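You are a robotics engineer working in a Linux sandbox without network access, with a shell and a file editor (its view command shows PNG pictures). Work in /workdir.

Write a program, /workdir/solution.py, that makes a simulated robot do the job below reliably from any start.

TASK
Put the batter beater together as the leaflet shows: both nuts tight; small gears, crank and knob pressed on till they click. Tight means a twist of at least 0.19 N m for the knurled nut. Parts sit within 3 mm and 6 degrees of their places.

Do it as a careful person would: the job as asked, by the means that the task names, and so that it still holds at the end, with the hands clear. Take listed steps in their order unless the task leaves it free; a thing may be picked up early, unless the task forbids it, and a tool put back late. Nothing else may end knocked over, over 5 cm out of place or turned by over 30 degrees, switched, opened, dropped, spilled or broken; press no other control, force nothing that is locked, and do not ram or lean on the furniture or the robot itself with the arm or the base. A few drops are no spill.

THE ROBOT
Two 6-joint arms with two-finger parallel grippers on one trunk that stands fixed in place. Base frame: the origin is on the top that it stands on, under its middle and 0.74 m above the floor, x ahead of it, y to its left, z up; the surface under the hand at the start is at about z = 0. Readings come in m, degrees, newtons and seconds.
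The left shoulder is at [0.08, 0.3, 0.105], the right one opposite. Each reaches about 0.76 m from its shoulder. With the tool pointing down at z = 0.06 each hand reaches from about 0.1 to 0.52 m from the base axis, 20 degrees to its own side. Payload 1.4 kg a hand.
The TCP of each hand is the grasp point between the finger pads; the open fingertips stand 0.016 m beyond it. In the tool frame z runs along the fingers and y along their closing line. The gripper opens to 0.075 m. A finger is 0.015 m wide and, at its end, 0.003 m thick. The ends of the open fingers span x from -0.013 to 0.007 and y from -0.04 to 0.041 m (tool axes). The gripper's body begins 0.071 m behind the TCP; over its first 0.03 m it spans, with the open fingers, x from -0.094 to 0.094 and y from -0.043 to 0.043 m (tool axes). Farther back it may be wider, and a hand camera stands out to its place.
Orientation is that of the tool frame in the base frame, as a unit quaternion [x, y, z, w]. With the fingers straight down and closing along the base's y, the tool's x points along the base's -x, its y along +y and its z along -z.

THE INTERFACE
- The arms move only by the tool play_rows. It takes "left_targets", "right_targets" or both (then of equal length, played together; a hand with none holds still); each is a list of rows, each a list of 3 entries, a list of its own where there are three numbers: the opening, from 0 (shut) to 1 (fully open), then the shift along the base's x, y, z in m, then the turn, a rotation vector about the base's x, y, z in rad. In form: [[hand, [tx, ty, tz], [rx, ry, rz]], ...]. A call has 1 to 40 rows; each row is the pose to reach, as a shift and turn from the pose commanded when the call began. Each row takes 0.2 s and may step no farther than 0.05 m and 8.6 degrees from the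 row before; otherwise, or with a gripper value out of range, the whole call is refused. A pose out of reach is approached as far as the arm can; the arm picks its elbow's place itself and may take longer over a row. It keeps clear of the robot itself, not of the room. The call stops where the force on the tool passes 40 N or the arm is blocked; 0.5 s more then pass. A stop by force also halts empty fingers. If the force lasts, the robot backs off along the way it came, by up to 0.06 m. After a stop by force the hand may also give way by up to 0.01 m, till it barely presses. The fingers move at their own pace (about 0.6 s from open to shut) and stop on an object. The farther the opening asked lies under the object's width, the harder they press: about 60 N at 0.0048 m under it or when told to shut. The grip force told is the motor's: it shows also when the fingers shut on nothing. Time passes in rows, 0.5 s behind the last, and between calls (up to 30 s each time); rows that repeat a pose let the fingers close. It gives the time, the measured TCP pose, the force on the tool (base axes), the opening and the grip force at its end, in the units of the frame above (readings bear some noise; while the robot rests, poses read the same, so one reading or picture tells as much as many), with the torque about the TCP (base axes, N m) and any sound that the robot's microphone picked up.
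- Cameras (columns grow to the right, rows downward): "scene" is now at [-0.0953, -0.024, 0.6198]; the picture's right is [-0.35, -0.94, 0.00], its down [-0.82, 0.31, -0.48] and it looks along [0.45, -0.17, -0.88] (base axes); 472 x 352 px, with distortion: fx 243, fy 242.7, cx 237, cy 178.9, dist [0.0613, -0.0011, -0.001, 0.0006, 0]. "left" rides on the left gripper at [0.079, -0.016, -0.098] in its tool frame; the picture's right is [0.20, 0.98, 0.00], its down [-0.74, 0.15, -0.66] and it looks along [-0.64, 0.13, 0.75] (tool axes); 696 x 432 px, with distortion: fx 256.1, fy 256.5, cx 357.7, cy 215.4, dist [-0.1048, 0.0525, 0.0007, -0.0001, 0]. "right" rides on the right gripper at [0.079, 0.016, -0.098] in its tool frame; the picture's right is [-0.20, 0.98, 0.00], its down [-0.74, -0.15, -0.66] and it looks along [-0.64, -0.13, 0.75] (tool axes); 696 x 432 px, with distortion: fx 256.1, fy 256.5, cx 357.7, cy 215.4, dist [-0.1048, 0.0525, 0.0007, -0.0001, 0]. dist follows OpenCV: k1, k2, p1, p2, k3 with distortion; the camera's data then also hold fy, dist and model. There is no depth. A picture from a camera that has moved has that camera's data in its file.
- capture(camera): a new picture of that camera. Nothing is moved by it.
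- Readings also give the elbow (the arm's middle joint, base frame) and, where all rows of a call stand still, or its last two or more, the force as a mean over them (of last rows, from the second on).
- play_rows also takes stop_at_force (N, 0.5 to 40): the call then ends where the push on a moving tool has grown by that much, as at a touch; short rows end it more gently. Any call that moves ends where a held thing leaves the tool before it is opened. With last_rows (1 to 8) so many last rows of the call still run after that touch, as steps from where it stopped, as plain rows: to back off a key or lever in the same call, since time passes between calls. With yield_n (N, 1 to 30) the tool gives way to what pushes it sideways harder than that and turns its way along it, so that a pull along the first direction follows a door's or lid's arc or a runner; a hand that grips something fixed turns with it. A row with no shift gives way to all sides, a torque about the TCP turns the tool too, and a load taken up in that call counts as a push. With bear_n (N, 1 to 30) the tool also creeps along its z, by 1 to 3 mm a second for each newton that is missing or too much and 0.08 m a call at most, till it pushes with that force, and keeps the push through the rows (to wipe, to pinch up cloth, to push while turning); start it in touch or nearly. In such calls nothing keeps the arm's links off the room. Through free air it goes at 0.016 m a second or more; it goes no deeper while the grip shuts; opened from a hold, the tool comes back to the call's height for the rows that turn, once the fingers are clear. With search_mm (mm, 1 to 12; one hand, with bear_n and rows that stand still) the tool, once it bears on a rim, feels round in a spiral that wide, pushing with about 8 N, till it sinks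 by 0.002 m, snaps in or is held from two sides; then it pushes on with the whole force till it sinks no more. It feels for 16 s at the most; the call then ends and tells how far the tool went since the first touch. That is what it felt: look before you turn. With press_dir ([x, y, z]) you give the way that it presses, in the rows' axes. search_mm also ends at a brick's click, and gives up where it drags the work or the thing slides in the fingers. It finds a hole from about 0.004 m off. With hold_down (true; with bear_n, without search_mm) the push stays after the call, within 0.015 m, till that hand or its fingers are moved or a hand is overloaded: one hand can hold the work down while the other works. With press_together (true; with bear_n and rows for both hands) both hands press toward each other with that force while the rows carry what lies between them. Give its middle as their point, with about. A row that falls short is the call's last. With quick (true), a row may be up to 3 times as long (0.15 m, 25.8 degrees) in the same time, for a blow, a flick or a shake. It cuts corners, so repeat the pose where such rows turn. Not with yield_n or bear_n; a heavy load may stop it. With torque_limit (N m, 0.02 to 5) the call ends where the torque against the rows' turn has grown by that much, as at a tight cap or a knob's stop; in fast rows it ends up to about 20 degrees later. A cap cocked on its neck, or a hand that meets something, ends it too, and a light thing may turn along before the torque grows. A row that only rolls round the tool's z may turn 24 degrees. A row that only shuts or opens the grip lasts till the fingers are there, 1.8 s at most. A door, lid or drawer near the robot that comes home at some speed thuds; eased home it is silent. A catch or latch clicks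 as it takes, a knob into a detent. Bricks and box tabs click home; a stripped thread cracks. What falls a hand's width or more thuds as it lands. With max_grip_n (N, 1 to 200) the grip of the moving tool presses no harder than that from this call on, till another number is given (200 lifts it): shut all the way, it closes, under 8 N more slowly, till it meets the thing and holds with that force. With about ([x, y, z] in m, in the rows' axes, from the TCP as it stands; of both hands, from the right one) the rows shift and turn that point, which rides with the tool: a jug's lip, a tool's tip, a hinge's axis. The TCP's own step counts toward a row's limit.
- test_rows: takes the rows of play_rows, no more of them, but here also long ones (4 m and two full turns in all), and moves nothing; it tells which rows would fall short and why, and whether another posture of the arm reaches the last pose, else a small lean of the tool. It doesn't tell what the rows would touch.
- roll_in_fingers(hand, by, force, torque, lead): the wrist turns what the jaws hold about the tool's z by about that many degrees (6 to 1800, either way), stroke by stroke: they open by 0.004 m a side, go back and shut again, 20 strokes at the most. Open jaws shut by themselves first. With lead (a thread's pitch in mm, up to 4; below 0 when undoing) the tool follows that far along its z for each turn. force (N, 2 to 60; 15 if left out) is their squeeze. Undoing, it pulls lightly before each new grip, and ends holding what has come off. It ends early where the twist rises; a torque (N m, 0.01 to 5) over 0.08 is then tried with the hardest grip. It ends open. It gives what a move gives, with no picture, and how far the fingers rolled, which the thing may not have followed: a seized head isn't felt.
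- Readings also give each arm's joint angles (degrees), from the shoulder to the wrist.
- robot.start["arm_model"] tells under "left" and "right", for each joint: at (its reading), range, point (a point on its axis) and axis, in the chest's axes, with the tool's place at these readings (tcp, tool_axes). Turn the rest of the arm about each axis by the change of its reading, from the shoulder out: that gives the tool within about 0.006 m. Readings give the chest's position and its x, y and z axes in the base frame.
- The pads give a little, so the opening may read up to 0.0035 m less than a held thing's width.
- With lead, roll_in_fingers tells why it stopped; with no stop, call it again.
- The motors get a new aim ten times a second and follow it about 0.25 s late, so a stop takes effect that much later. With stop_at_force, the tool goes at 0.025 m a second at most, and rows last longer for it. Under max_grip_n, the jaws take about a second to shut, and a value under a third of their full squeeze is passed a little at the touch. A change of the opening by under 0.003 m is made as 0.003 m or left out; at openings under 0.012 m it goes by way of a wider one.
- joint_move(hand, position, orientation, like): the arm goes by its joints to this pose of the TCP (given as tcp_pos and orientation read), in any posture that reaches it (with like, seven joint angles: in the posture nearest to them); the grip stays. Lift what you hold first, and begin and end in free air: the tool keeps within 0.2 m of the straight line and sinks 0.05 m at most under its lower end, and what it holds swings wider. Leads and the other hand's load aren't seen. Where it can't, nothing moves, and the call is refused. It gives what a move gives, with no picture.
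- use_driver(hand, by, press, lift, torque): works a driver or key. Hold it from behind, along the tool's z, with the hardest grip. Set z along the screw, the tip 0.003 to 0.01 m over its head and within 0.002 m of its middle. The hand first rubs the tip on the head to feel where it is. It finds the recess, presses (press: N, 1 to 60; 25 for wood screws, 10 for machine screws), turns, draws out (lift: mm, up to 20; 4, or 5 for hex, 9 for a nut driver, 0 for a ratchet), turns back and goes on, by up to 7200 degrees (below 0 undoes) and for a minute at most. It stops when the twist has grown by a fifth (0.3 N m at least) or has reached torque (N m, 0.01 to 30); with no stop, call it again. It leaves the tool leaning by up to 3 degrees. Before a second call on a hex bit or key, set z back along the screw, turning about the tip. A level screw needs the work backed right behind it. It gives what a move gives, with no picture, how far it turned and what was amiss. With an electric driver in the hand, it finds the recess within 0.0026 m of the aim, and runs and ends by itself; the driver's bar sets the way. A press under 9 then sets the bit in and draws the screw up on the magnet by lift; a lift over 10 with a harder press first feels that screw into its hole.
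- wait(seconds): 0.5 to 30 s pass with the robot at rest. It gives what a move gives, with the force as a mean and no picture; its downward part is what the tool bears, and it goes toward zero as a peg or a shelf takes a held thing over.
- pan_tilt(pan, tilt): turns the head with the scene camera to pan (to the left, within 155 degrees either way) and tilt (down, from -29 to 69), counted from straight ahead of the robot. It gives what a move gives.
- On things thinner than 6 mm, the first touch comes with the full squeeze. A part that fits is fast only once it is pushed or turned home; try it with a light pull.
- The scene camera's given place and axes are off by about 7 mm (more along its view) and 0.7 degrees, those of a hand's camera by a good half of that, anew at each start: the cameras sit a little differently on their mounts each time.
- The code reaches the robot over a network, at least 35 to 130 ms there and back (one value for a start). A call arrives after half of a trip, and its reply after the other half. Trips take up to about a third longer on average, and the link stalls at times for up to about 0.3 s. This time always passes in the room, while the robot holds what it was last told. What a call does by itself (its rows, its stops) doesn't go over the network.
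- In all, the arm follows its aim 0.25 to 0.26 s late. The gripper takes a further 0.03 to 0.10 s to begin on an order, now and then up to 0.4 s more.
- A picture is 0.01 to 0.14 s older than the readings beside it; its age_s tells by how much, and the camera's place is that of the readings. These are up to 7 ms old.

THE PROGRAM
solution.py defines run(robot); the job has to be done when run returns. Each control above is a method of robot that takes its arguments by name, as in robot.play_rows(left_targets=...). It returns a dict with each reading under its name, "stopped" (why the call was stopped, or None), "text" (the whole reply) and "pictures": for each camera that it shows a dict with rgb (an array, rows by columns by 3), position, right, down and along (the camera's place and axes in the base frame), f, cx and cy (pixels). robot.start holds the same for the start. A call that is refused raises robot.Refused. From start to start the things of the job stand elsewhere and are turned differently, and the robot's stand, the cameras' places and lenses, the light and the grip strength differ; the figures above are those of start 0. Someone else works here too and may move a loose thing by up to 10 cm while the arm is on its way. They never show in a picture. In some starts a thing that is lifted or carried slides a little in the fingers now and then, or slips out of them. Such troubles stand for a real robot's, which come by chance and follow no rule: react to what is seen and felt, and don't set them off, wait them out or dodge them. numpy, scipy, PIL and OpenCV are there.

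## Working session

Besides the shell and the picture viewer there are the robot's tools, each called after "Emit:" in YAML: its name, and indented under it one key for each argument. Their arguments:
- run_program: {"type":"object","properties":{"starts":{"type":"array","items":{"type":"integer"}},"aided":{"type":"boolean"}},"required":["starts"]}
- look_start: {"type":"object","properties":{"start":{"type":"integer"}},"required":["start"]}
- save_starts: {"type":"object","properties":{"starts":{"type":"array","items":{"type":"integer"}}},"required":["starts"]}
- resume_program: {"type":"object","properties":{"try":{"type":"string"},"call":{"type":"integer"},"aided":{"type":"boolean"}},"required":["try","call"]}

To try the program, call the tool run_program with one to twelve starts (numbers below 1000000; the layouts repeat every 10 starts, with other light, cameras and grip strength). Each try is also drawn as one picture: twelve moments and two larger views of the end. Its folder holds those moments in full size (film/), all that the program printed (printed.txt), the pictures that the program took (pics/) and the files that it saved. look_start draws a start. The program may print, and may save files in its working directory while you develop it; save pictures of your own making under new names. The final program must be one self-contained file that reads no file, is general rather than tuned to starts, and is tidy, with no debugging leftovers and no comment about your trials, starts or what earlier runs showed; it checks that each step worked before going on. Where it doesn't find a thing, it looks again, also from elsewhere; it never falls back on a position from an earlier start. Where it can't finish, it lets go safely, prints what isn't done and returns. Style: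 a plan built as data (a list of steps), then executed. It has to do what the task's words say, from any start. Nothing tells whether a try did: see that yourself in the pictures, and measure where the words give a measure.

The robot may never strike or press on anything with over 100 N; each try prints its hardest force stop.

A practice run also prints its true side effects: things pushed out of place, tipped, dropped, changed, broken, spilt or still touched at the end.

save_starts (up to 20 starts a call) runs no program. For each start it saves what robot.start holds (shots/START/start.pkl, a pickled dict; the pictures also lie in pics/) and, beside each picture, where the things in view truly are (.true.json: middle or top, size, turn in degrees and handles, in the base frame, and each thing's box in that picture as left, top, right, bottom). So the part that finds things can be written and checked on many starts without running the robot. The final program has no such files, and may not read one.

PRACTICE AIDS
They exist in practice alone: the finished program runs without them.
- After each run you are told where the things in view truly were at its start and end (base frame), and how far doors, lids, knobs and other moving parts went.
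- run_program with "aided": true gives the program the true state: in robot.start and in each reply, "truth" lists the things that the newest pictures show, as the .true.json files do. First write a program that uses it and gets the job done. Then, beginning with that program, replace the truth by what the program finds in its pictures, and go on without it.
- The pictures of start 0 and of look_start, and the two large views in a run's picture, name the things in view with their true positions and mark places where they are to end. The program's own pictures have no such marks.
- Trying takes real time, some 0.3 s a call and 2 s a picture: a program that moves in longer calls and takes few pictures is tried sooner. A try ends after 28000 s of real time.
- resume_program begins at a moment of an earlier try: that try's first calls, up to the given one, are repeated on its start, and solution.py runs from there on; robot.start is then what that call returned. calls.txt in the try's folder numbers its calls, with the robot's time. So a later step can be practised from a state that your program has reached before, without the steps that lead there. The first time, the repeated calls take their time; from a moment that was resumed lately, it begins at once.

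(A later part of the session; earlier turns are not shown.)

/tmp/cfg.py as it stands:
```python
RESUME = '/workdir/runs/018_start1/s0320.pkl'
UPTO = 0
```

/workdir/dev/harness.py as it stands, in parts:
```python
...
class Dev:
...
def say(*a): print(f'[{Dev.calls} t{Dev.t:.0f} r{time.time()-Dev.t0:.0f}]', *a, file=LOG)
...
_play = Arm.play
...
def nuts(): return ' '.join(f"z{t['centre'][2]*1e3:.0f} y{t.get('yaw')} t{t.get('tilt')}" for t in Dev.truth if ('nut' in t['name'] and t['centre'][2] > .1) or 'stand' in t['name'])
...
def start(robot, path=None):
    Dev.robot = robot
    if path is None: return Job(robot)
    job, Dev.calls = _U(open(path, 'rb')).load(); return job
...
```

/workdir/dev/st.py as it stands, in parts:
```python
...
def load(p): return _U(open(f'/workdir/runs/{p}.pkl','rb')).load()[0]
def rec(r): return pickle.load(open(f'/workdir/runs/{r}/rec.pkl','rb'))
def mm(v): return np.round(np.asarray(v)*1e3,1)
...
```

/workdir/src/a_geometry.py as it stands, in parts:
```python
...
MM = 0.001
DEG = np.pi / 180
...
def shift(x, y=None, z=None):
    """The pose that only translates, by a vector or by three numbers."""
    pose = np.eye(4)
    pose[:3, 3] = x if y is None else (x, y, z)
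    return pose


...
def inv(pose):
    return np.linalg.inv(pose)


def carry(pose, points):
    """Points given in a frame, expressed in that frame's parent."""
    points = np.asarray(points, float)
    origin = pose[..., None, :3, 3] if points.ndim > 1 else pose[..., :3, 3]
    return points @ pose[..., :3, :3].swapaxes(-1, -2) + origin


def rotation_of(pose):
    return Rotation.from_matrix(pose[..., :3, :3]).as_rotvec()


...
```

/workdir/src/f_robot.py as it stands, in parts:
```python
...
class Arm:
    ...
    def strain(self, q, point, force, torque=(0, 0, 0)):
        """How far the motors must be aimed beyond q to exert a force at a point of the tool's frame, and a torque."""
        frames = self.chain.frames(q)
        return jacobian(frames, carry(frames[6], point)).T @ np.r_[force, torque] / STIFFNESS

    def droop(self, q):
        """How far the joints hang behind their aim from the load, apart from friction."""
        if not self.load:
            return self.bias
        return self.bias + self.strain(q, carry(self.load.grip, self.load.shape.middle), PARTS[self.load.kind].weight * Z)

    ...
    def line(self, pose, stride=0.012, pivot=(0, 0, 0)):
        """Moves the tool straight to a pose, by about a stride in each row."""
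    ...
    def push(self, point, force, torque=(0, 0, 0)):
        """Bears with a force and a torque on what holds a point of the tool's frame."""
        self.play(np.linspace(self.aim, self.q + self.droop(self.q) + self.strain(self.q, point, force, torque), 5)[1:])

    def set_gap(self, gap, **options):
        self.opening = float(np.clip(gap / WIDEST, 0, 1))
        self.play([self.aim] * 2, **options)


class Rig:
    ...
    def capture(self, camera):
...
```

```bash
cd /workdir; cat dev/harness.py dev/ex10.py dev/ex13.py dev/mk.sh dev/build.sh dev/lg.sh dev/st.py; ls runs; ls runs/021_start1 | head -80
```

```text
# ================================================================ DEV HARNESS
import os, pickle, time, sys, traceback
np.set_printoptions(precision=2, suppress=True, linewidth=200)
LOG = open('log.txt', 'w', buffering=1)
class Dev:
    calls = 0; t = 0; truth = {}; n = 0; t0 = time.time(); rec = []; tag = ''
def say(*a): print(f'[{Dev.calls} t{Dev.t:.0f} r{time.time()-Dev.t0:.0f}]', *a, file=LOG)
def mm(v): return np.round(np.asarray(v) * 1e3, 1)
def dev6(P): return f'{mm(P[:3,3])} {np.round(rotation_of(P)/DEG,1)}'
_call = Rig.call
def call(self, control, **a):
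    Dev.calls += 1
    r = _call(self, control, **a)
    Dev.t = r.get('time_s', Dev.t)
    if control not in ('capture', 'test_rows'): Dev.last = r
    if r.get('truth'): Dev.truth = r['truth']
    if control == 'test_rows' and 'short' in r['text']: say('TEST', r['text'][:150])
    if control not in ('capture', 'test_rows'):
        odd = [l for l in r['text'].splitlines() if not l.startswith(('left_', 'right_', 'left joints', 'right joints', 'time_s', 'chest', 'head'))]
        odd = ' / '.join(odd)
        if odd != getattr(Dev, 'odd', ''): say('TEXT', control, odd[:600])
        Dev.odd = odd
    return r
Rig.call = call
_play = Arm.play
def play(self, path, **o):
    q0, a0, b = self.motors, self.aim, self.droop(self.q)
    try: return _play(self, path, **o)
    finally: Dev.rec.append((Dev.calls, self.hand, q0, a0, np.array(path), b, self.motors, self.gap, self.load and self.load.kind))
Arm.play = play
def wrap_(cls, name, after=None, before=None):
    f = getattr(cls, name)
    def g(self, *a, **k):
        c = Dev.calls; b = before(self, *a, **k) if before else None
        r = f(self, *a, **k)
        if after: after(self, r, Dev.calls - c, b, *a, **k)
        return r
    setattr(cls, name, g)
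wrap_(Arm, 'poise', lambda s, r, n, b, pose, pts, tol: say(f'  poise {n}x miss {mm(b)} -> {mm(s.miss(pose, pts))} h {mm((carry(s.tool, pts) - carry(pose, pts))[:, 2])} bias {s.bias/DEG}'),
      lambda s, pose, pts, tol: s.miss(pose, pts))
wrap_(Arm, 'dip', lambda s, r, n, b, pt, h, *a: say(f'  dip {n}x left {mm(carry(s.tool, pt)[2] - h)} dq {(s.q - b)/DEG}'), lambda s, pt, h, *a: s.q)
wrap_(Arm, 'rub', lambda s, r, n, b, pose, pt, *a: say(f'  rub {a} off {mm(carry(s.tool, pt) - carry(pose, pt))}'))
wrap_(Arm, 'push', lambda s, r, n, b, pt, f, *t: say(f'  push {f} {t} moved {mm(carry(s.tool, pt) - b)} F {Dev.last[s.hand+"_contact_force"]} M {Dev.last[s.hand+"_moment"]}'), lambda s, pt, *a: carry(s.tool, pt))
wrap_(Job, 'take', lambda s, r, n, b, arm, thing, grasp: say(f'  took gap {mm(arm.gap)} off {dev6(thing.grip @ grasp.pose)}'),
      lambda s, arm, thing, grasp: say(f'TAKE {thing.kind} {arm.hand} p{grasp.pitch/DEG:.0f} w{mm(grasp.width)} at {mm(thing.middle)} up {thing.pose[2,2]:.2f}'))
wrap_(Job, 'put_down', before=lambda s, arm, pose: say('PUT DOWN', dev6(pose)))
wrap_(Job, 'height', lambda s, r, n, b, arm, step, seat: say(f'  height {mm(r)} of {mm(step.travel)}', dev6(inv(seat) @ arm.tool @ arm.load.grip)))
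wrap_(Job, 'lower', lambda s, r, n, b, *a: s.height(*a))
wrap_(Job, 'press', lambda s, r, n, b, *a: s.height(*a))
wrap_(Job, 'check', lambda s, r, n, b, step, thing: say('CHECK', step.name, dev6(r), truths(step.kind)))
def nuts(): return ' '.join(f"z{t['centre'][2]*1e3:.0f} y{t.get('yaw')} t{t.get('tilt')}" for t in Dev.truth if ('nut' in t['name'] and t['centre'][2] > .1) or 'stand' in t['name'])
wrap_(Job, 'nut_height', lambda s, r, n, b, arm, *a: say(f'  nut h {mm(r[1])} twist before {b} {nuts()}'), lambda s, arm, *a: getattr(Dev, 'tw', None))
wrap_(Job, 'stroke', lambda s, r, n, b, *a: say(f'  stroke {r[-1]/DEG:.0f}'))
wrap_(Arm, 'set_gap', before=lambda s, *a, **k: setattr(Dev, 'tw', Dev.last[s.hand + '_moment'][2] if hasattr(Dev, 'last') else None))
def overlay(fit, picture, points, size=420):
    views = fit.views; fit.views = [v for v in views if v[0] is picture]
    tr = list(fit.trace(range(len(fit.things)))); fit.views = views
    px = picture.project(points); c = (px.min(0) + px.max(0)) / 2; h = max(np.ptp(px, axis=0).max() / 2 + 30, 55); h = min(h, 350)
    s = size / (2 * h); x0, y0 = c - h
    i = cv2.warpAffine(np.ascontiguousarray(picture.rgb[..., ::-1]), np.array([[s, 0, -x0 * s], [0, s, -y0 * s]]), (size, size), flags=cv2.INTER_CUBIC)
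    i = (255 * (i / 255.) ** .8).astype(np.uint8)
    for t in tr:
        for p, r in zip(t['pixels'], t['rows']):
            cv2.circle(i, tuple(int(v) for v in (p - [x0, y0]) * s * 16), 12, (0, 255, 0) if t['thing'] == len(fit.things) - 1 else (255, 0, 255), -1, cv2.LINE_AA, 4)
    return np.ascontiguousarray(i[::-1, ::-1])
_locate = Glance.locate
def locate(self, thing):
    t0 = time.process_time(); c = _locate(self, thing); Dev.n += 1
    pts = np.vstack([carry(self.where(thing), thing.shape.sparse), self.focus.data])
    ims = [overlay(self, p, pts) for p, _ in self.views]
    name = f'g{Dev.calls:04d}_{thing.kind.replace(" ", "")}'
    im = np.hstack(ims); cv2.putText(im, f'{name} {c:.2f}', (3, 14), 0, .5, (0, 255, 255), 1); cv2.imwrite(name + '.jpg', im)
    k = [f for f in self.frames[thing] if isinstance(f, tuple)][-1]; m = self.motion(k)
    cams = ' '.join(f"{p.camera[0]}{mm(self.pose(f)[:3,3] - (self.rig.chains[p.camera].tool(p.joints[p.camera]) @ self.rig.chains[p.camera].mount)[:3,3])}" for p, f in self.views)
    others = ' '.join(f'{t.kind[:3]}{self.clearness(t):.2f}' for t in self.numbers if t is not thing)
    say(f'  glance {thing.kind} {c:.2f} moved {mm(m[:3])} {np.round(m[3:]/DEG,1)} cams {cams} | {others}')
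    return c
Glance.locate = locate
class _P(pickle.Pickler):
    def persistent_id(self, o):
        if o is Dev.robot: return ('robot', 0)
        if isinstance(o, Shape): return ('shape', next(k for k, v in SHAPES.items() if v is o))
        if isinstance(o, Step): return ('step', o.name)
        if isinstance(o, type) and o.__module__ == Shape.__module__: return ('class', o.__name__)
class _U(pickle.Unpickler):
    def persistent_load(self, p):
        return Dev.robot if p[0] == 'robot' else SHAPES[p[1]] if p[0] == 'shape' else globals()[p[1]] if p[0] == 'class' else next(s for s in PLAN if s.name == p[1])
def save(job, tag=''):
    with open(f's{Dev.calls:04d}.pkl', 'wb') as f: _P(f).dump((job, Dev.calls))
    pickle.dump(Dev.rec, open('rec.pkl', 'wb')); say('SAVED', tag)
def start(robot, path=None):
    Dev.robot = robot
    if path is None: return Job(robot)
    job, Dev.calls = _U(open(path, 'rb')).load(); return job
def truths(kind=None):
    return ' '.join(f"{t['name'].split()[-1]}{mm(t['centre']).astype(int).tolist()}y{t.get('yaw')}t{t.get('tilt')}" for t in Dev.truth if 'centre' in t and t['centre'][2] > .045 and (kind is None or kind.split()[-1] in t['name']))
def run(robot):
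    job = start(robot, RESUME)
    try:
        if RESUME is None: job.survey(); save(job, 'survey'); say('lacks', [k for k in LOOKS if job.room.lacks(k)])
        for step in PLAN[:UPTO]:
            if step.name not in job.built: say('STEP', step.name); job.attempt(step); save(job, step.name)
    except Exception:
        say(traceback.format_exc()); save(job); print('failed')
_tighten = Job.tighten
def tighten(job, arm, step):
    save(job, 'snug'); _tighten(job, arm, step)
    if 'second' in step.name: return
    for tq in (.7, .8, .9, 1, 1.1, 1.2, 1.35, 1.5):
        t0 = arm.tool; arm.push(arm.grasp.touch, np.zeros(3), -tq * Z); job.rig.capture(arm.hand)
        say(f'torque {tq} turned {rotation_of(arm.tool @ inv(t0))[2]/DEG:.1f}', nuts())
        if 'crack' in job.rig.heard: break
Job.tighten = tighten
def run(robot):
    job = start(robot, RESUME)
    try:
        for step in PLAN:
            if step.name not in job.built and step.name != 'second nut': say('STEP', step.name); job.attempt(step); save(job, step.name)
    except Exception:
        say(traceback.format_exc()); save(job); print('failed')
#!/bin/bash
# mk.sh exfile UPTO [run_startS/sNNNN]
cd /workdir
if [ -n "$3" ]; then echo "RESUME = '/workdir/runs/$3.pkl'" > /tmp/cfg.py; else echo "RESUME = None" > /tmp/cfg.py; fi
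echo "UPTO = $2" >> /tmp/cfg.py
dev/build.sh dev/harness.py /tmp/cfg.py dev/$1.py
#!/bin/bash
# build.sh [extra dev files...] -> solution.py
cd /workdir; cat src/*.py "$@" > solution.py; python3 -m py_compile solution.py
#!/bin/bash
# lg.sh run [exclude-regex] : compact log
cut -c1-${W:-150} /workdir/runs/$1/log.txt | uniq | grep -v '^ *\(File\|\^\|~\|return\|r = \|Traceback\|try:\)' | grep -Ev "${2:-poise|glance}" | sed 's/ t[0-9]* r[0-9]*\]/]/; s/  */ /g'
# load a saved state offline: from st import *; job=load('018_start0/s0185')
import sys,glob,pickle,numpy as np,time
G={'__name__':'<run_path>'}
src=''.join(open(f).read() for f in sorted(glob.glob('/workdir/src/*.py')))
exec(compile(src,'src','exec'),G); globals().update({k:v for k,v in G.items() if k!='__name__'})
np.set_printoptions(precision=2, suppress=True, linewidth=200)
class _U(pickle.Unpickler):
    def persistent_load(self, p):
        return None if p[0]=='robot' else SHAPES[p[1]] if p[0]=='shape' else G[p[1]] if p[0]=='class' else next(s for s in PLAN if s.name==p[1])
def load(p): return _U(open(f'/workdir/runs/{p}.pkl','rb')).load()[0]
def rec(r): return pickle.load(open(f'/workdir/runs/{r}/rec.pkl','rb'))
def mm(v): return np.round(np.asarray(v)*1e3,1)
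def dev6(P): return f'{mm(P[:3,3])} {np.round(rotation_of(P)/DEG,1)}'
def nearest(job,arm,q=None):
    mid,rad,links=arm_spheres(arm.chain,arm.q if q is None else q,arm.gap); out=[]
    for t in job.room.things:
        if t.grip is None:
            d,i=cKDTree(t.cloud).query(mid); k=np.argmin(d-rad); out.append((mm(d[k]-rad[k]),t.kind,links[k],mm(carry(inv(arm.tool),mid[k])),mm(carry(inv(t.pose),t.cloud[i[k]]))))
    return sorted(out,key=lambda o:o[0])[:3]
002_start0
003_start0
004_start0
004_start3
005_start0
006_start0
007_start0
008_start0
008_start1
008_start2
008_start3
008_start4
008_start5
008_start6
008_start7
008_start8
008_start9
009_start0
009_start1
010_start0
011_start0
011_start1
012_start0
012_start1
013_start0
013_start1
014_start0
015_start0
015_start1
015_start2
016_start0
017_start1
018_start0
018_start1
018_start2
018_start3
018_start7
018_start8
018_start9
019_start1
020_start1
021_start1
calls.txt
film
film.png
g0327_cover.jpg
g0334_cover.jpg
g0340_cover.jpg
g0345_cover.jpg
g0354_cover.jpg
g0360_nut.jpg
g0367_nut.jpg
g0373_nut.jpg
g0377_nut.jpg
g0384_nut.jpg
g0390_nut.jpg
g0396_nut.jpg
g0402_nut.jpg
g0408_nut.jpg
g0414_nut.jpg
g0420_nut.jpg
g0426_nut.jpg
g0432_nut.jpg
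g0438_nut.jpg
g0444_nut.jpg
g0450_nut.jpg
g0456_nut.jpg
g0462_nut.jpg
g0468_nut.jpg
g0474_nut.jpg
g0480_nut.jpg
g0486_nut.jpg
g0492_nut.jpg
g0525_nut.jpg
g0529_crank.jpg
g0537_crank.jpg
g0548_crank.jpg
g0556_crank.jpg
g0563_crank.jpg
g0566_crank.jpg
g0569_crank.jpg
g0580_crank.jpg
g0586_knob.jpg
log.txt
pics
printed.txt
rec.pkl
s0354.pkl
s0493.pkl
s0525.pkl
s0580.pkl
s0593.pkl
solution.py
```

```bash
cd /workdir; sed -n '/^ *48[5-9]\|^ *49\|^ *5[0-2]/p' runs/021_start1/calls.txt | cut -c1-220 | head -50; tail -20 runs/021_start1/calls.txt | cut -c1-200; echo; W=220 dev/lg.sh 021_start1 'nothing' | tail -70
```

```text
49 79.9 s pan_tilt
50 80.0 s capture
51 81.3 s pan_tilt
52 81.4 s capture
485 1030.0 s play_rows
486 1030.1 s capture
487 1031.5 s play_rows
488 1033.3 s play_rows
489 1034.6 s play_rows
490 1035.8 s play_rows
491 1036.8 s play_rows
492 1036.9 s capture
493 1038.4 s play_rows
494 1039.6 s play_rows
495 1041.0 s play_rows
496 1042.4 s play_rows
497 1043.8 s play_rows
498 1045.2 s play_rows
499 1046.6 s play_rows
500 1048.0 s play_rows
501 1049.3 s play_rows
502 1050.8 s play_rows
503 1052.1 s play_rows
504 1053.5 s play_rows
505 1054.9 s play_rows
506 1055.0 s capture
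507 1056.4 s play_rows
508 1056.5 s capture
509 1057.9 s play_rows
510 1058.1 s capture
511 1059.5 s play_rows
512 1059.5 s capture
513 1061.0 s play_rows
514 1061.0 s capture
515 1062.4 s play_rows
516 1062.5 s capture
517 1063.9 s play_rows
518 1064.0 s capture
519 1065.4 s play_rows
520 1065.5 s capture
521 1066.8 s play_rows
522 1068.0 s play_rows
523 1069.4 s play_rows
524 1069.5 s capture
525 1069.6 s capture
526 1082.0 s play_rows
527 1082.7 s test_rows
528 1086.9 s play_rows
529 1087.0 s capture
574 1177.1 s play_rows
575 1178.5 s play_rows
576 1179.9 s play_rows
577 1181.1 s play_rows
578 1182.5 s play_rows
579 1182.5 s capture
580 1182.6 s capture
581 1185.4 s test_rows
582 1189.2 s play_rows
583 1190.4 s play_rows
584 1191.2 s test_rows
585 1195.0 s play_rows
586 1195.1 s capture
587 1196.5 s play_rows
588 1200.1 s play_rows
589 1203.7 s play_rows
590 1205.3 s play_rows
591 1206.5 s play_rows
592 1207.5 s play_rows
593 1208.9 s play_rows

[502] push [0. 0. 0.] (array([-0. , -0. , -0.6]),) moved [-0.1 0.1 -0. ] F [-0.3, 0.5, -0.9] M [0.0, -0.35, 0.15]
[503] push [0. 0. 0.] (array([-0. , -0. , -0.6]),) moved [ 0.1 -0.1 0. ] F [-0.3, 0.9, -1.1] M [-0.01, -0.37, 0.2]
[504] push [0. 0. 0.] (array([-0. , -0. , -0.6]),) moved [ 0. -0. -0.] F [-0.1, 1.8, -1.2] M [-0.02, -0.36, 0.22]
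[505] push [0. 0. 0.] (array([-0. , -0. , -0.7]),) moved [-0.1 0.1 0.1] F [-1.0, 0.1, -2.9] M [0.0, -0.36, 0.21]
[506] torque 0.7 turned -0.9 z82 y-88.0 t0 z154 y-120.0 t0
[507] push [0. 0. 0.] (array([-0. , -0. , -0.8]),) moved [0.2 0.3 0.4] F [-1.1, 0.6, -2.4] M [-0.04, -0.36, 0.21]
[508] torque 0.8 turned -1.4 z82 y-88.0 t0 z154 y-122.0 t0
[509] push [0. 0. 0.] (array([-0. , -0. , -0.9]),) moved [0.1 0.3 0.3] F [0.2, 1.8, -0.7] M [-0.02, -0.36, 0.21]
[510] torque 0.9 turned -1.9 z82 y-88.0 t0 z154 y-123.0 t0
[511] push [0. 0. 0.] (array([-0., -0., -1.]),) moved [0.1 0.3 0.1] F [-0.5, 1.2, -2.0] M [-0.09, -0.37, 0.21]
[512] torque 1 turned -2.3 z82 y-88.0 t0 z154 y-125.0 t0
[513] push [0. 0. 0.] (array([-0. , -0. , -1.1]),) moved [0.4 0.4 0. ] F [-0.7, 1.1, -2.0] M [-0.06, -0.44, 0.26]
[514] torque 1.1 turned -3.0 z82 y-88.0 t0 z154 y-127.0 t0
[515] push [0. 0. 0.] (array([-0. , -0. , -1.2]),) moved [0.4 0.2 0.2] F [0.8, 1.8, -0.4] M [-0.13, -0.29, 0.29]
[516] torque 1.2 turned -3.6 z82 y-88.0 t0 z154 y-130.0 t0
[517] push [0. 0. 0.] (array([-0. , -0. , -1.35]),) moved [-0.2 -0.3 0. ] F [-2.8, 1.8, -4.3] M [-0.13, -0.42, 0.14]
[518] torque 1.35 turned -4.8 z82 y-88.0 t0 z154 y-130.0 t0
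[519] push [0. 0. 0.] (array([-0. , -0. , -1.5]),) moved [-0.1 -0.2 -0.2] F [0.0, 2.4, -1.4] M [-0.11, -0.41, 0.28]
[520] torque 1.5 turned -5.3 z82 y-88.0 t0 z154 y-132.0 t0
[521] push [-0. -0. -2.] () moved [0.1 0.7 0.1] F [-0.3, 0.5, 0.5] M [-0.14, -0.22, 0.0]
[525] glance nut 1.11 moved [ 0.5 -0.5 1.5] [0.3 0.9 0. ] cams l[0. 0. 0.] r[-0.1 -0. 0.9] | sta0.61 pot1.18 bea0.06 bea0.24 bri0.82 sma0.00 sma0.00 dri0.75 sle0.49 sle0.00 cov1.09
[525] CHECK first nut [ 0.5 -0.5 1.5] [0.3 0.9 0. ] nut[323, -161, 154]y-132.0t0
[525] SAVED first nut
[525] STEP crank
[525] TAKE crank right p50 w5.8 at [ 294.6 -287.4 17.7] up 0.03
[529] glance crank 1.22 moved [ 0.2 0.3 -0. ] [0.1 0.3 0.2] cams r[-0. -0.1 0.1] | 
[531] poise 1x miss 7.8 -> 0.3 h [8.5] bias [ 0.07 -0.06 -0.08 0.06 0.11 0.26]
[534] dip 3x left 2.8 dq [ 0.13 1.92 -0.5 0.59 0.11 0.11]
[535] took gap 5.5 off [-1. 0.1 2.4] [ 0.2 -0.1 0.4]
[537] glance crank 1.40 moved [-0.3 -0.1 1.1] [1.3 1.7 0.8] cams r[0. 0. 0.] | 
[537] PUT DOWN [189.9 -42. 0. ] [ 0. 0. 154.3]
[542] push [-0. -0. -2.] () moved [-0.4 -0.2 -0.3] F [0.4, 0.5, 1.4] M [-0.01, -0.02, 0.05]
[544] TAKE crank right p-20 w21.4 at [165. -30. 14.9] up 1.00
[548] glance crank 1.16 moved [ 0.2 3.7 -0.1] [-0.1 0.6 3.4] cams r[ 0.1 -0.6 0.5] | 
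[550] poise 1x miss 6.0 -> 0.4 h [7.6] bias [ 0.01 -0.19 0.01 -0.08 0.02 0.1 ]
[553] dip 3x left 1.7 dq [ 0.42 1.53 -0.24 0.34 0.09 -0.01]
[554] took gap 19.9 off [ 0.6 -0. 2.1] [-0.2 -0.1 0.4]
[556] glance crank 1.45 moved [ 2.2 -0.2 -2.1] [ 0.6 -0.7 0.1] cams r[0. 0. 0.] | 
[563] glance crank 1.46 moved [ 0.4 -0.2 -0.8] [-0.7 1.3 -0.4] cams l[ 0.1 0. -0.9] r[-2.1 1.3 1.4] | sta0.83 pot1.12 bea0.42 bea0.60 bri0.78 sma0.00 sma0.00 dri1.03 sle0.00 sle0.47 cov1.09 nut0.46
[564] poise 1x miss 3.1 -> 0.8 h [9.5] bias [ 0.17 0.23 -0.28 0.24 0.16 0.2 ]
[566] glance crank 1.50 moved [ 0.2 0. -0.3] [ 0.4 -0.1 0.4] cams l[ 0. -0.2 -0.9] r[-1.8 1. 1.1] | sta0.81 pot1.10 bea0.54 bea0.67 bri0.79 sma0.00 sma0.00 dri1.10 sle0.00 sle0.48 cov1.10 nut0.66
[567] poise 1x miss 1.3 -> 0.9 h [9.7] bias [ 0.19 0.22 -0.18 0.24 0.14 0.16]
[569] glance crank 1.45 moved [ 0.1 -0. -0. ] [ 0.2 -0.1 0.2] cams l[ 0.1 -0. -0.8] r[-1.8 0.8 0.7] | sta0.80 pot1.19 bea0.44 bea0.67 bri0.79 sma0.00 sma0.00 dri1.06 sle0.00 sle0.48 cov1.11 nut0.54
[570] dip 1x left 3.6 dq [ 0.27 2.43 -0.02 0.09 -0.34 0.09]
[570] height 4.8 of 9.2 [-1.7 0.2 4.8] [-1.2 -0.1 0. ]
[571] push [-0. -0. -6.] () moved [ 1.5 -1.9 -2.1] F [1.0, 1.3, 3.6] M [0.07, 0.0, -0.04]
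[572] push [ -0. -0. -11.] () moved [-1.8 1.1 -0.4] F [-2.1, 0.3, 6.5] M [0.16, -0.11, -0.01]
[573] push [ -0. -0. -16.] () moved [-0.8 0.5 0.3] F [-0.9, -0.5, 13.0] M [0.15, -0.17, -0.03]
[574] push [ -0. -0. -21.] () moved [-0.2 0.4 -0.1] F [-1.3, -0.1, 16.4] M [0.23, -0.13, -0.01]
[575] TEXT play_rows heard: snap
[575] push [ -0. -0. -26.] () moved [-1.6 0.8 -2.2] F [0.3, -0.5, 21.1] M [0.27, -0.05, -0.09]
[575] height 0.3 of 9.2 [-3. -2.4 0.3] [-1.9 -0.5 1.1]
[576] TEXT play_rows 
[576] push [-0. -0. -2.] () moved [ 1.8 -0.9 0.3] F [-0.5, -1.1, 0.1] M [0.01, -0.02, 0.03]
[580] glance crank 1.40 moved [0.1 1.2 0.6] [1.5 0.1 0.7] cams l[-0.8 0.1 -0.5] r[-0.2 -0.3 1. ] | sta0.80 pot1.26 bea0.46 bea0.74 bri0.80 sma0.00 sma0.00 dri0.64 sle0.00 sle0.49 cov1.10 nut0.95
[580] CHECK crank [0.1 1.2 0.6] [1.5 0.1 0.7] arm[325, -96, 170]y-79.0t0
[580] SAVED crank
[580] STEP knob
[582] TAKE knob right p-50 w17.6 at [ 268.7 -397.2 19.2] up 0.11
[586] glance knob 1.02 moved [-3.6 1.5 0.3] [ 0. -0.2 0.8] cams r[-0.3 0.1 -1.3] | 
[589] poise 2x miss 6.3 -> 0.1 h [9.5] bias [ 0.21 0. 0.06 -0.24 0.09 0.32]
[590] dip 1x left -1.9 dq [-0.04 2.95 0.08 0.01 0.02 -0. ]
[593] Traceback (most recent call last):
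 if step.name not in job.built and step.name != 'second nut': say('STEP', step.name); job.attempt(step); save(job, step.name)
 arm = self.fetch(step)
 self.take(way.arm, thing, way.grasp)
 raise Lost(thing)
<run_path>.Lost: the knob is not where it was

[593] SAVED 
```

View /workdir/runs/021_start1/g0586_knob.jpg

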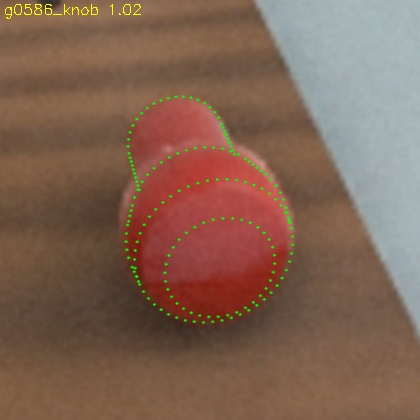

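```bash
cd /workdir; python3 - <<'E'
import sys; sys.path.insert(0,'dev')
from st import *
r=rec('021_start1')
for x in r:
    if x[0]>=484 and (x[0]<=523 or x[0]>=585): print(x[0],x[1],mm(x[7]),x[8])
E
grep -n "492\]\|49[3-9]\]\|50[01]\]" <(W=220 dev/lg.sh 021_start1 nothing); cat runs/021_start1/printed.txt | head; ls runs/021_start1/pics | tail -12
```

```text
484 right 35.7 nut
485 right 35.7 nut
487 right 35.7 nut
488 right 24.1 nut
489 right 23.8 nut
490 right 35.7 nut
491 right 35.7 nut
493 right 35.7 nut
494 right 23.8 nut
495 right 23.8 nut
496 right 23.8 nut
497 right 23.8 nut
498 right 23.8 nut
499 right 23.8 nut
500 right 23.8 nut
501 right 23.8 nut
502 right 23.8 nut
503 right 23.8 nut
504 right 23.8 nut
505 right 23.8 nut
507 right 23.8 nut
509 right 23.8 nut
511 right 23.8 nut
513 right 23.8 nut
515 right 23.8 nut
517 right 23.6 nut
519 right 23.4 nut
521 right 23.4 nut
522 right 33.4 None
523 right 33.4 None
585 right 39.0 None
587 right 39.0 None
588 right 39.0 None
589 right 39.0 None
590 right 39.0 None
591 right 23.9 None
592 right 34.0 None
593 right 34.0 None
73:[492] glance nut 0.91 moved [ 0. -0.1 0.5] [0.3 0.5 0. ] cams r[-0.1 0. 0.9] | sta0.63 pot1.08 bea0.00 bea0.00 bri0.82 sma0.00 sma0.00 dri0.15 sle0.98 sle0.00 cov0.95
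74:[492] nut h 1.0 twist before -0.01 z82 y-88.0 t0 z154 y-116.0 t0
75:[493] SAVED snug
76:[495] push [0. 0. 0.] (array([-0. , -0. , -0.6]),) moved [-0.3 -0.1 -0.1] F [0.9, -0.2, -2.0] M [0.09, -0.22, 0.17]
77:[496] push [0. 0. 0.] (array([-0. , -0. , -0.6]),) moved [ 0. -0.1 0. ] F [-1.0, 0.5, -3.4] M [0.02, -0.31, 0.17]
78:[497] push [0. 0. 0.] (array([-0. , -0. , -0.6]),) moved [ 0. 0. -0.] F [-0.1, -0.9, -2.7] M [0.13, -0.27, 0.15]
79:[498] push [0. 0. 0.] (array([-0. , -0. , -0.6]),) moved [-0. 0. 0.] F [-1.6, 1.0, -1.0] M [-0.15, -0.22, 0.21]
80:[499] push [0. 0. 0.] (array([-0. , -0. , -0.6]),) moved [ 0. 0.1 -0. ] F [0.1, 0.2, -2.2] M [-0.06, -0.27, 0.19]
81:[500] push [0. 0. 0.] (array([-0. , -0. , -0.6]),) moved [-0. -0. 0.1] F [-0.2, 1.4, -1.5] M [-0.14, -0.25, 0.21]
82:[501] push [0. 0. 0.] (array([-0. , -0. , -0.6]),) moved [ 0. -0. -0.] F [0.5, 0.8, -1.9] M [-0.03, -0.26, 0.19]
failed
622_right.json
622_right.png
624_left.json
624_left.png
625_right.json
625_right.png
636_left.json
636_left.png
637_right.json
637_right.png
643_right.json
643_right.png
```

```bash
cd /workdir; cat src/b1_solids.py | sed -n 150,230p; ls start0/pics; python3 -c "
import json;d=json.load(open('shots/1/pics/000_scene.true.json'));
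for t in (d if isinstance(d,list) else d.get('things',d)): print(t)" | cut -c1-330
```

```text
                                                                   self.profile[-1] * [0, 1]])
        points = []
        for low, high in zip(path, path[1:]):
            for radius, height in np.linspace(low, high, 2 + int(np.linalg.norm(high - low) / step)):
                core, out = self.outline(radius, step)
                points.append(np.c_[core + radius * out, np.full(len(out), height)])
        if self.half.all():
            grid = [np.linspace(a - h, a + h, 2 + int(2 * h / step)) for a, h in zip(self.at, self.half)]
            points.append(np.array(list(itertools.product(*grid, self.profile[[0, -1], 1]))))
        return thinned(np.vstack(points), 0.7 * step)


class Shape:
    """A rigid thing made of upright pieces."""

    def __init__(self, *pieces):
        self.pieces = pieces
        self.solids = np.array([solid for piece in pieces for solid in piece.solids()])
        self.cloud = np.vstack([piece.surface() for piece in pieces])
        self.middle = (self.cloud.min(axis=0) + self.cloud.max(axis=0)) / 2
        self.radius = np.linalg.norm(self.cloud - self.middle, axis=1).max()
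        self.sparse = thinned(self.cloud, np.clip(0.1 * self.radius, 3 * MM, 12 * MM))
        self.height = self.cloud[:, 2].max()
        self.is_round = not any(piece.at.any() or piece.half.any() for piece in pieces)

    def edges(self, eye, spacing):
        """Edge rows as seen from the eye, about this angle apart, with their piece's number."""
        rows = []
        for number, piece in enumerate(self.pieces):
            distance = max(np.linalg.norm(eye - [*piece.at, piece.profile[:, 1].mean()]), 0.08)
            found = piece.edges(eye, spacing * distance)
            rows.append(np.c_[found, np.full(len(found), number)])
        return np.vstack(rows)


class Gripper:
    """The fingers at a given gap and the hand behind them, in the tool's frame."""

    OUTER_EDGE = np.array([(5.9, 2.74, 14.53), (5.93, 7.62, -12.67), (5.84, 23.63, -50.73), (5.8, 24.5, -71)]) * MM
    FAR_EDGE = np.array([(-6.5, -0.12, 13.11), (-28.13, 0.75, -10.85), (-55.57, 2.86, -40.57), (-84, 4, -71)]) * MM
    TIP_EDGE = np.array([(4.07, 0.1, 14.76), (-6.88, 0.08, 14.07)]) * MM
    SECTIONS = np.array([(16, -5, 0, 2.5), (-12, -29, 0.7, 7.5), (-51, -65, 2.9, 23.7), (-71, -84, 3.5, 24.5)]) * MM
    MIDDLE = 0.6 * MM * Y
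    BODY = (((-0.094, -0.043, -0.102), (0.007, 0.043, -0.068)), ((-0.08, -0.036, -0.2), (-0.008, 0.036, -0.1)))
    CAMERA = (((0.062, -0.034, -0.126), (0.098, 0.034, -0.086)), ((-0.01, -0.02, -0.15), (0.07, 0.02, -0.11)))

    def __init__(self, gap):
        self.lines, pieces = [], [box_corners(*box) for box in self.BODY]
        for side in (1, -1):
            outer, far, tip = ((edge + gap / 2 * Y) * [1, side, 1] + self.MIDDLE
                               for edge in (self.OUTER_EDGE, self.FAR_EDGE, self.TIP_EDGE))
            self.lines += [outer[:2], outer[1:3], far[:2], far[1:3], tip]
            rings = [[(x, side * (y + gap / 2), z) for x in (6 * MM, back) for y in (inner, outside)]
                     for z, back, inner, outside in self.SECTIONS] + self.MIDDLE
            pieces += [rings[k:k + 2].reshape(-1, 3) for k in range(3)]
        self.solids = np.array([hull(piece) for piece in pieces])
        self.spheres = np.vstack([fill(*box) for box in self.BODY + self.CAMERA] + [self.finger(gap, side) for side in (1, -1)])

    def finger(self, gap, side):
        spheres = []
        for z in np.array([14.6, 12, 8.7, 4.7, 0, -5.5, -12, -19, -27, -37, -49, -62]) * MM:
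            back, inner, outer = (np.interp(-z, -self.SECTIONS[:, 0], column) for column in self.SECTIONS.T[1:])
            spheres.append(fill((back, gap / 2 + inner, z - (outer - inner) / 2), (6 * MM, gap / 2 + outer, z + (outer - inner) / 2)))
        return np.vstack(spheres) * [1, side, 1, 1] + np.r_[self.MIDDLE, 0]

    def edges(self, eye, spacing):
        rows = []
        for number, (start, end) in enumerate(self.lines):
            share = np.linspace(0.06, 0.94, 14)
            rows.append(np.c_[start + share[:, None] * (end - start), np.tile([*unit(end - start), 1], (14, 1)),
                              share, np.full(14, number)])
        return np.vstack(rows)


@functools.lru_cache(maxsize=None)
def gripper_at(tenths):
    return Gripper(tenths * 0.1 * MM)


def gripper(gap):
    return gripper_at(round(gap / (0.1 * MM)))
000_left.json
000_left.png
000_right.json
000_right.png
000_scene.json
000_scene.png
{'name': 'beater stand', 'centre': [0.319, -0.069, 0.082], 'size': [0.23, 0.135, 0.164], 'yaw': -88.0, 'tilt': 0, 'foot_top_z': [0.0, 0.164], 'box': [210, 173, 272, 222]}
{'name': 'beating pot', 'centre': [0.271, 0.236, 0.043], 'size': [0.215, 0.134, 0.085], 'yaw': -119.0, 'tilt': 0, 'foot_top_z': [0.0, 0.085], 'box': [120, 194, 181, 242]}
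{'name': 'gear bridge', 'centre': [0.432, 0.155, 0.029], 'size': [0.212, 0.044, 0.023], 'yaw': -90.0, 'tilt': 0, 'foot_top_z': [0.017, 0.04], 'box': [155, 177, 209, 190]}
{'name': 'drive gear', 'centre': [0.488, -0.143, 0.023], 'size': [0.045, 0.045, 0.045], 'yaw': -82.0, 'tilt': 0, 'foot_top_z': [0.0, 0.045], 'box': [247, 163, 257, 174]}
{'name': 'gear cover', 'centre': [0.508, 0.155, 0.021], 'size': [0.212, 0.05, 0.008], 'yaw': -90.0, 'tilt': 0, 'foot_top_z': [0.017, 0.025], 'box': [158, 162, 208, 176]}
{'name': 'wire beater', 'centre': [0.359, -0.479, 0.057], 'size': [0.042, 0.042, 0.114], 'yaw': -35.0, 'tilt': 0, 'foot_top_z': [0.0, 0.114], 'box': [333, 168, 351, 190]}
{'name': 'spacer sleeve', 'centre': [0.496, -0.01, 0.011], 'size': [0.015, 0.015, 0.021], 'yaw': -13.0, 'tilt': 0, 'foot_top_z': [0.0, 0.021], 'box': [220, 167, 224, 173]}
{'name': 'wire beater', 'centre': [0.49, -0.48, 0.057], 'size': [0.042, 0.042, 0.114], 'yaw': -90.0, 'tilt': 0, 'foot_top_z': [0.0, 0.114], 'box': [319, 144, 335, 166]}
{'name': 'spacer sleeve', 'centre': [0.461, -0.022, 0.011], 'size': [0.015, 0.015, 0.021], 'yaw': 178.0, 'tilt': 0, 'foot_top_z': [0.0, 0.021], 'box': [223, 173, 227, 179]}
{'name': 'crank arm', 'centre': [0.299, -0.283, 0.017], 'size': [0.077, 0.021, 0.03], 'yaw': 18.0, 'tilt': 90, 'foot_top_z': [0.004, 0.03], 'box': [287, 193, 302, 210]}
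{'name': 'crank knob', 'centre': [0.273, -0.392, 0.02], 'size': [0.025, 0.025, 0.039], 'yaw': 3.0, 'tilt': 82, 'foot_top_z': [0.004, 0.035], 'box': [322, 198, 332, 209]}
{'name': 'small gear', 'centre': [0.193, -0.224, 0.009], 'size': [0.024, 0.024, 0.018], 'yaw': 82.0, 'tilt': 0, 'foot_top_z': [0.0, 0.019], 'box': [285, 226, 292, 233]}
{'name': 'knurled nut', 'centre': [0.431, -0.487, 0.006], 'size': [0.024, 0.024, 0.012], 'yaw': 161.0, 'tilt': 0, 'foot_top_z': [0.0, 0.012], 'box': [328, 169, 336, 176]}
{'name': 'small gear', 'centre': [0.154, -0.032, 0.009], 'size': [0.024, 0.024, 0.018], 'yaw': -40.0, 'tilt': 0, 'foot_top_z': [0.0, 0.019], 'box': [232, 242, 239, 249]}
{'name': 'knurled nut', 'centre': [0.202, -0.364, 0.006], 'size': [0.024, 0.024, 0.012], 'yaw': 43.0, 'tilt': 0, 'foot_top_z': [0.0, 0.012], 'box': [322, 220, 331, 227]}
{'name': 'short divider', 'centre': [0.288, -0.602, 0.051], 'size': [0.049, 0.002, 0.077], 'yaw': 0.0, 'tilt': 0, 'foot_top_z': [0.012, 0.089]}
```

```bash
cd /workdir; grep -h "TAKE\|took" runs/021_start1/log.txt runs/018_start1/log.txt | cut -c1-130 | paste - - | sed 's/\[[0-9]* t[0-9]* r[0-9]*\]//g' | awk '{$1=$1};1' | cut -c1-150; W=200 dev/lg.sh 021_start1 'glance|poise' | sed -n '/STEP first nut/,/SAVED snug/p' | tail -32
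```

```text
TAKE cover left p30 w50.0 at [504.4 152.5 20.9] up 1.00 took gap 49.6 off [ 0.1 -0. -0.7] [-0.1 -0.3 0.1]
TAKE nut right p20 w24.3 at [ 427.1 -491.6 5.9] up 1.00 took gap 23.6 off [ 0.2 0. -0.2] [0.2 0.1 0.1]
TAKE crank right p50 w5.8 at [ 294.6 -287.4 17.7] up 0.03 took gap 5.5 off [-1. 0.1 2.4] [ 0.2 -0.1 0.4]
TAKE crank right p-20 w21.4 at [165. -30. 14.9] up 1.00 took gap 19.9 off [ 0.6 -0. 2.1] [-0.2 -0.1 0.4]
TAKE knob right p-50 w17.6 at [ 268.7 -397.2 19.2] up 0.11 TAKE pot right p40 w2.0 at [266.6 232.9 48.3] up 1.00
took gap 3.4 off [-1.3 0. -0.4] [-0.3 -0.2 0.4] TAKE beater right p20 w11.7 at [ 354.3 -484.4 56.9] up 1.00
took gap 10.8 off [-1.5 0. -1.9] [ 0.1 -0.5 0.3] TAKE beater right p30 w11.7 at [ 485.9 -484.7 56.8] up 1.00
took gap 10.8 off [-0.4 -0. -1.2] [-0. -0.1 0. ] TAKE bridge left p30 w44.0 at [428.2 152. 29. ] up 1.00
took gap 43.9 off [ 0.5 -0. 0.4] [-0.1 0.1 0. ] TAKE small gear right p10 w14.8 at [148.6 -35.8 9.2] up 1.00
took gap 22.8 off [-0.4 0.1 -0.6] [ 0.3 -0. -0. ] TAKE small gear right p10 w14.8 at [ 188.1 -228.2 9.2] up 1.00
took gap 12.9 off [ 1.9 -0. 1.8] [-0.2 0. 0.3] TAKE drive gear right p20 w17.8 at [ 484.2 -146.8 22.4] up 1.00
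took gap 16.9 off [-1.1 0. 0.6] [ 0.2 -0. -0.1] TAKE sleeve right p20 w15.2 at [456.9 -25.3 10.5] up 1.00
took gap 14.8 off [-0.5 0. -0.6] [ 0.1 -0. -0. ] TAKE sleeve left p30 w15.2 at [492.3 -12.8 10.5] up 1.00
took gap 14.6 off [-1. -0. -1.4] [-0.1 -0.2 0.1] TAKE cover left p30 w50.0 at [504.4 152.5 20.9] up 1.00
took gap 49.6 off [-0.1 -0. -1.8] [-0.2 -0.1 0.1]
[354] STEP first nut
[356] TAKE nut right p20 w24.3 at [ 427.1 -491.6 5.9] up 1.00
[364] dip 2x left 0.5 dq [-0.08 0.98 0.05 -0.08 0.02 -0.01]
[365] took gap 23.6 off [ 0.2 0. -0.2] [0.2 0.1 0.1]
[378] dip 1x left 1.4 dq [ 0. 2.97 0.02 -0.05 0.08 0.11]
[378] height 9.8 of 16.4 [0.1 1. 9.8] [-0.8 0. -0.1]
[381] stroke 135
[384] nut h 7.0 twist before -0.01 z82 y-88.0 t0 z160 y-93.0 t0
[390] nut h 6.6 twist before 0.07 z82 y-88.0 t0 z160 y131.0 t0
[396] nut h 6.2 twist before 0.0 z82 y-88.0 t0 z159 y1.0 t0
[402] nut h 5.8 twist before 0.08 z82 y-88.0 t0 z159 y-133.0 t0
[408] nut h 5.4 twist before 0.04 z82 y-88.0 t0 z159 y93.0 t0
[414] nut h 5.2 twist before 0.03 z82 y-88.0 t0 z158 y-40.0 t0
[420] nut h 4.8 twist before 0.05 z82 y-88.0 t0 z158 y-176.0 t0
[426] nut h 4.3 twist before 0.02 z82 y-88.0 t0 z157 y50.0 t0
[432] nut h 3.9 twist before 0.06 z82 y-88.0 t0 z157 y-85.0 t0
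[438] nut h 3.5 twist before 0.06 z82 y-88.0 t0 z157 y143.0 t0
[444] nut h 3.2 twist before 0.02 z82 y-88.0 t0 z156 y7.0 t0
[450] nut h 2.8 twist before 0.0 z82 y-88.0 t0 z156 y-123.0 t0
[456] nut h 2.5 twist before 0.08 z82 y-88.0 t0 z156 y102.0 t0
[462] nut h 1.9 twist before 0.08 z82 y-88.0 t0 z155 y-28.0 t0
[468] nut h 1.7 twist before 0.09 z82 y-88.0 t0 z155 y-162.0 t0
[474] nut h 1.3 twist before 0.04 z82 y-88.0 t0 z154 y64.0 t0
[480] nut h 0.8 twist before 0.03 z82 y-88.0 t0 z154 y-68.0 t0
[486] nut h 0.9 twist before 0.14 z82 y-88.0 t0 z154 y-116.0 t0
[489] TEXT play_rows stopped in row 3 (right hand): the torque grew by the amount asked; the commanded pose is now the measured one
[490] TEXT play_rows 
[492] nut h 1.0 twist before -0.01 z82 y-88.0 t0 z154 y-116.0 t0
[493] SAVED snug
```

```bash
cd /workdir; cat > dev/ex14.py <<'E'
def run(robot):
    job = start(robot, RESUME)
    arm = job.rig.arms['right']; touch = arm.grasp.touch; home = arm.tool
    def note(tag, t0=None):
        L = Dev.last; job.rig.capture(arm.hand)
        say(tag, f"grip {L['right_grip_force']} gap {mm(arm.gap)} M {L['right_moment']} F {L['right_contact_force']} hand {rotation_of(arm.tool @ inv(home))[2]/DEG:.1f} z {mm(carry(arm.tool, touch) - carry(home, touch))}", nuts())
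    def ramp(ts):
        for tq in ts:
            a0, q0 = arm.aim, arm.q
            _play(arm, np.linspace(arm.aim, arm.q + arm.droop(arm.q) + arm.strain(arm.q, touch, np.zeros(3), -tq * Z), 5)[1:]); note(f'tq {tq} lag {(arm.aim - arm.motors)/DEG}')
            if 'crack' in job.rig.heard: return
    try:
        note('start') if hasattr(Dev, 'last') else None
        arm.set_gap(0, max_grip_n=200); note('shut200')
        arm.set_gap(0); note('again')
        ramp((.5, .7, .9))
        arm.push(touch, np.zeros(3)); arm.set_gap(.035); note('open'); arm.line(home, pivot=touch)
        arm.set_gap(0); note('shut')
        ramp((.5, .7, .9, 1.1))
        arm.push(touch, np.zeros(3)); arm.set_gap(.035); note('open'); arm.line(shift(-2.5 * MM * Z) @ home, pivot=touch)
        arm.set_gap(0); note('shut deep')
        ramp((.5, .7, .9, 1.1, 1.3, 1.5, 1.8, 2.1))
    except Exception:
        say(traceback.format_exc()); print('failed')
E
dev/mk.sh ex14 0 021_start1/s0493
```

```text
(no output)
```

Emit:
resume_program:
  try: "021_start1"
  call: 493
  aided: true

```text
start 1: the program ran to its end; ended at 1032 s after 5 calls; force stops 0; side effects: none; picture: runs/022_start1/film.png
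truly, at the start (base frame, m): beater stand middle [0.319, -0.069, 0.082], turned -88.0 degrees; beating pot middle [0.271, 0.236, 0.043], turned -119.0 degrees; gear bridge middle [0.432, 0.155, 0.029], turned -90.0 degrees; drive gear middle [0.488, -0.143, 0.023], turned -82.0 degrees; gear cover middle [0.508, 0.155, 0.021], turned -90.0 degrees; wire beater middle [0.359, -0.479, 0.057], turned -35.0 degrees; spacer sleeve middle [0.496, -0.01, 0.011], turned -13.0 degrees; wire beater middle [0.49, -0.48, 0.057], turned -90.0 degrees; spacer sleeve middle [0.461, -0.022, 0.011], turned 178.0 degrees; crank arm middle [0.299, -0.283, 0.017], turned 18.0 degrees; crank knob middle [0.273, -0.392, 0.02], turned 3.0 degrees; small gear middle [0.193, -0.224, 0.009], turned 82.0 degrees; knurled nut middle [0.431, -0.487, 0.006], turned 161.0 degrees; small gear middle [0.154, -0.032, 0.009], turned -40.0 degrees; knurled nut middle [0.202, -0.364, 0.006], turned 43.0 degrees; short divider middle [0.288, -0.602, 0.051], turned 0.0 degrees
truly, at the end (base frame, m): beater stand middle [0.319, -0.069, 0.082], turned -88.0 degrees; beating pot middle [0.32, -0.069, 0.059], turned -88.0 degrees; gear bridge middle [0.319, -0.069, 0.123], turned -88.0 degrees; drive gear middle [0.319, -0.069, 0.142], turned -78.0 degrees; gear cover middle [0.319, -0.068, 0.144], turned -87.0 degrees; wire beater middle [0.321, -0.101, 0.077], turned 30.0 degrees; spacer sleeve middle [0.315, 0.022, 0.13], turned -24.0 degrees; wire beater middle [0.319, -0.037, 0.077], turned -41.0 degrees; spacer sleeve middle [0.323, -0.161, 0.13], turned 123.0 degrees; crank arm middle [0.299, -0.283, 0.017], turned 18.0 degrees; crank knob middle [0.273, -0.392, 0.02], turned 3.0 degrees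; small gear middle [0.319, -0.037, 0.13], turned 20.0 degrees; knurled nut middle [0.394, -0.509, 0.013], turned 83.0 degrees; small gear middle [0.32, -0.102, 0.13], turned -99.0 degrees; knurled nut middle [0.202, -0.364, 0.006], turned 43.0 degrees; gift tin lid middle [0.458, -0.655, 0.022], turned -88.0 degrees
failed
```

```bash
cd /workdir; W=250 dev/lg.sh 022_start1 'push'
```

```text
[495] shut200 grip 46.2 gap 0.0 M [0.03, 0.01, -0.01] F [3.0, -0.6, 0.5] hand 162.7 z [ 98.1 -332.1 -147. ] z82 y-88.0 t0
[497] again grip 45.5 gap 0.0 M [0.03, 0.04, 0.03] F [2.2, -1.4, 0.4] hand 162.7 z [ 98.3 -332.1 -147. ] z82 y-88.0 t0
[498] TEXT play_rows right hand out of reach, approached as far as the arm can: row 3 (row 3: joint 6 at its end (1 is at the shoulder); short by 0.009 m and 7.0 degrees)
[498] Traceback (most recent call last):
 ramp((.5, .7, .9))
 _play(arm, np.linspace(arm.aim, arm.q + arm.droop(arm.q) + arm.strain(arm.q, touch, np.zeros(3), -tq * Z), 5)[1:]); note(f'tq {tq} lag {(arm.aim - arm.motors)/DEG}')
 raise Trouble(f"the {self.hand} arm fell short")
<run_path>.Trouble: the right arm fell short
```

```bash
cd /workdir; wc -l runs/022_start1/calls.txt runs/021_start1/calls.txt; tail -12 runs/022_start1/calls.txt; head -3 runs/022_start1/calls.txt; diff <(head -493 runs/021_start1/calls.txt) <(head -493 runs/022_start1/calls.txt) | head -30; sed -n '316,324p;360,368p' runs/021_start1/calls.txt
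```

```text
  498 runs/022_start1/calls.txt
  593 runs/021_start1/calls.txt
 1091 total
487 1017.4 s play_rows
488 1020.2 s play_rows
489 1024.4 s play_rows
490 1025.6 s play_rows
491 1026.5 s play_rows
492 1026.6 s capture
493 1028.2 s play_rows
494 1029.3 s play_rows
495 1029.4 s capture
496 1030.5 s play_rows
497 1030.5 s capture
498 1031.7 s play_rows
1 1.4 s play_rows
2 2.8 s play_rows
3 5.0 s play_rows
369,493c369,493
< 369 783.4 s play_rows
< 370 784.7 s test_rows
< 371 788.9 s play_rows
< 372 789.0 s capture
< 373 789.1 s capture
< 374 793.8 s play_rows
< 375 797.4 s play_rows
< 376 797.5 s capture
< 377 797.6 s capture
< 378 800.2 s play_rows
< 379 801.2 s play_rows
< 380 801.5 s test_rows
< 381 805.9 s play_rows
< 382 807.3 s play_rows
< 383 808.1 s play_rows
< 384 808.1 s capture
< 385 809.6 s play_rows
< 386 811.4 s play_rows
< 387 817.2 s play_rows
< 388 818.4 s play_rows
< 389 821.0 s play_rows
< 390 821.0 s capture
< 391 822.4 s play_rows
< 392 824.2 s play_rows
< 393 830.8 s play_rows
< 394 831.8 s play_rows
< 395 834.4 s play_rows
< 396 834.5 s capture
< 397 835.8 s play_rows
316 687.2 s play_rows
317 688.7 s play_rows
318 690.3 s play_rows
319 690.6 s capture
320 691.0 s capture
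321 695.8 s test_rows
322 701.6 s play_rows
323 702.7 s play_rows
324 704.1 s play_rows
360 767.8 s capture
361 769.1 s play_rows
362 772.7 s play_rows
363 774.3 s play_rows
364 775.9 s play_rows
365 777.1 s play_rows
366 778.5 s play_rows
367 778.5 s capture
368 779.8 s test_rows
```

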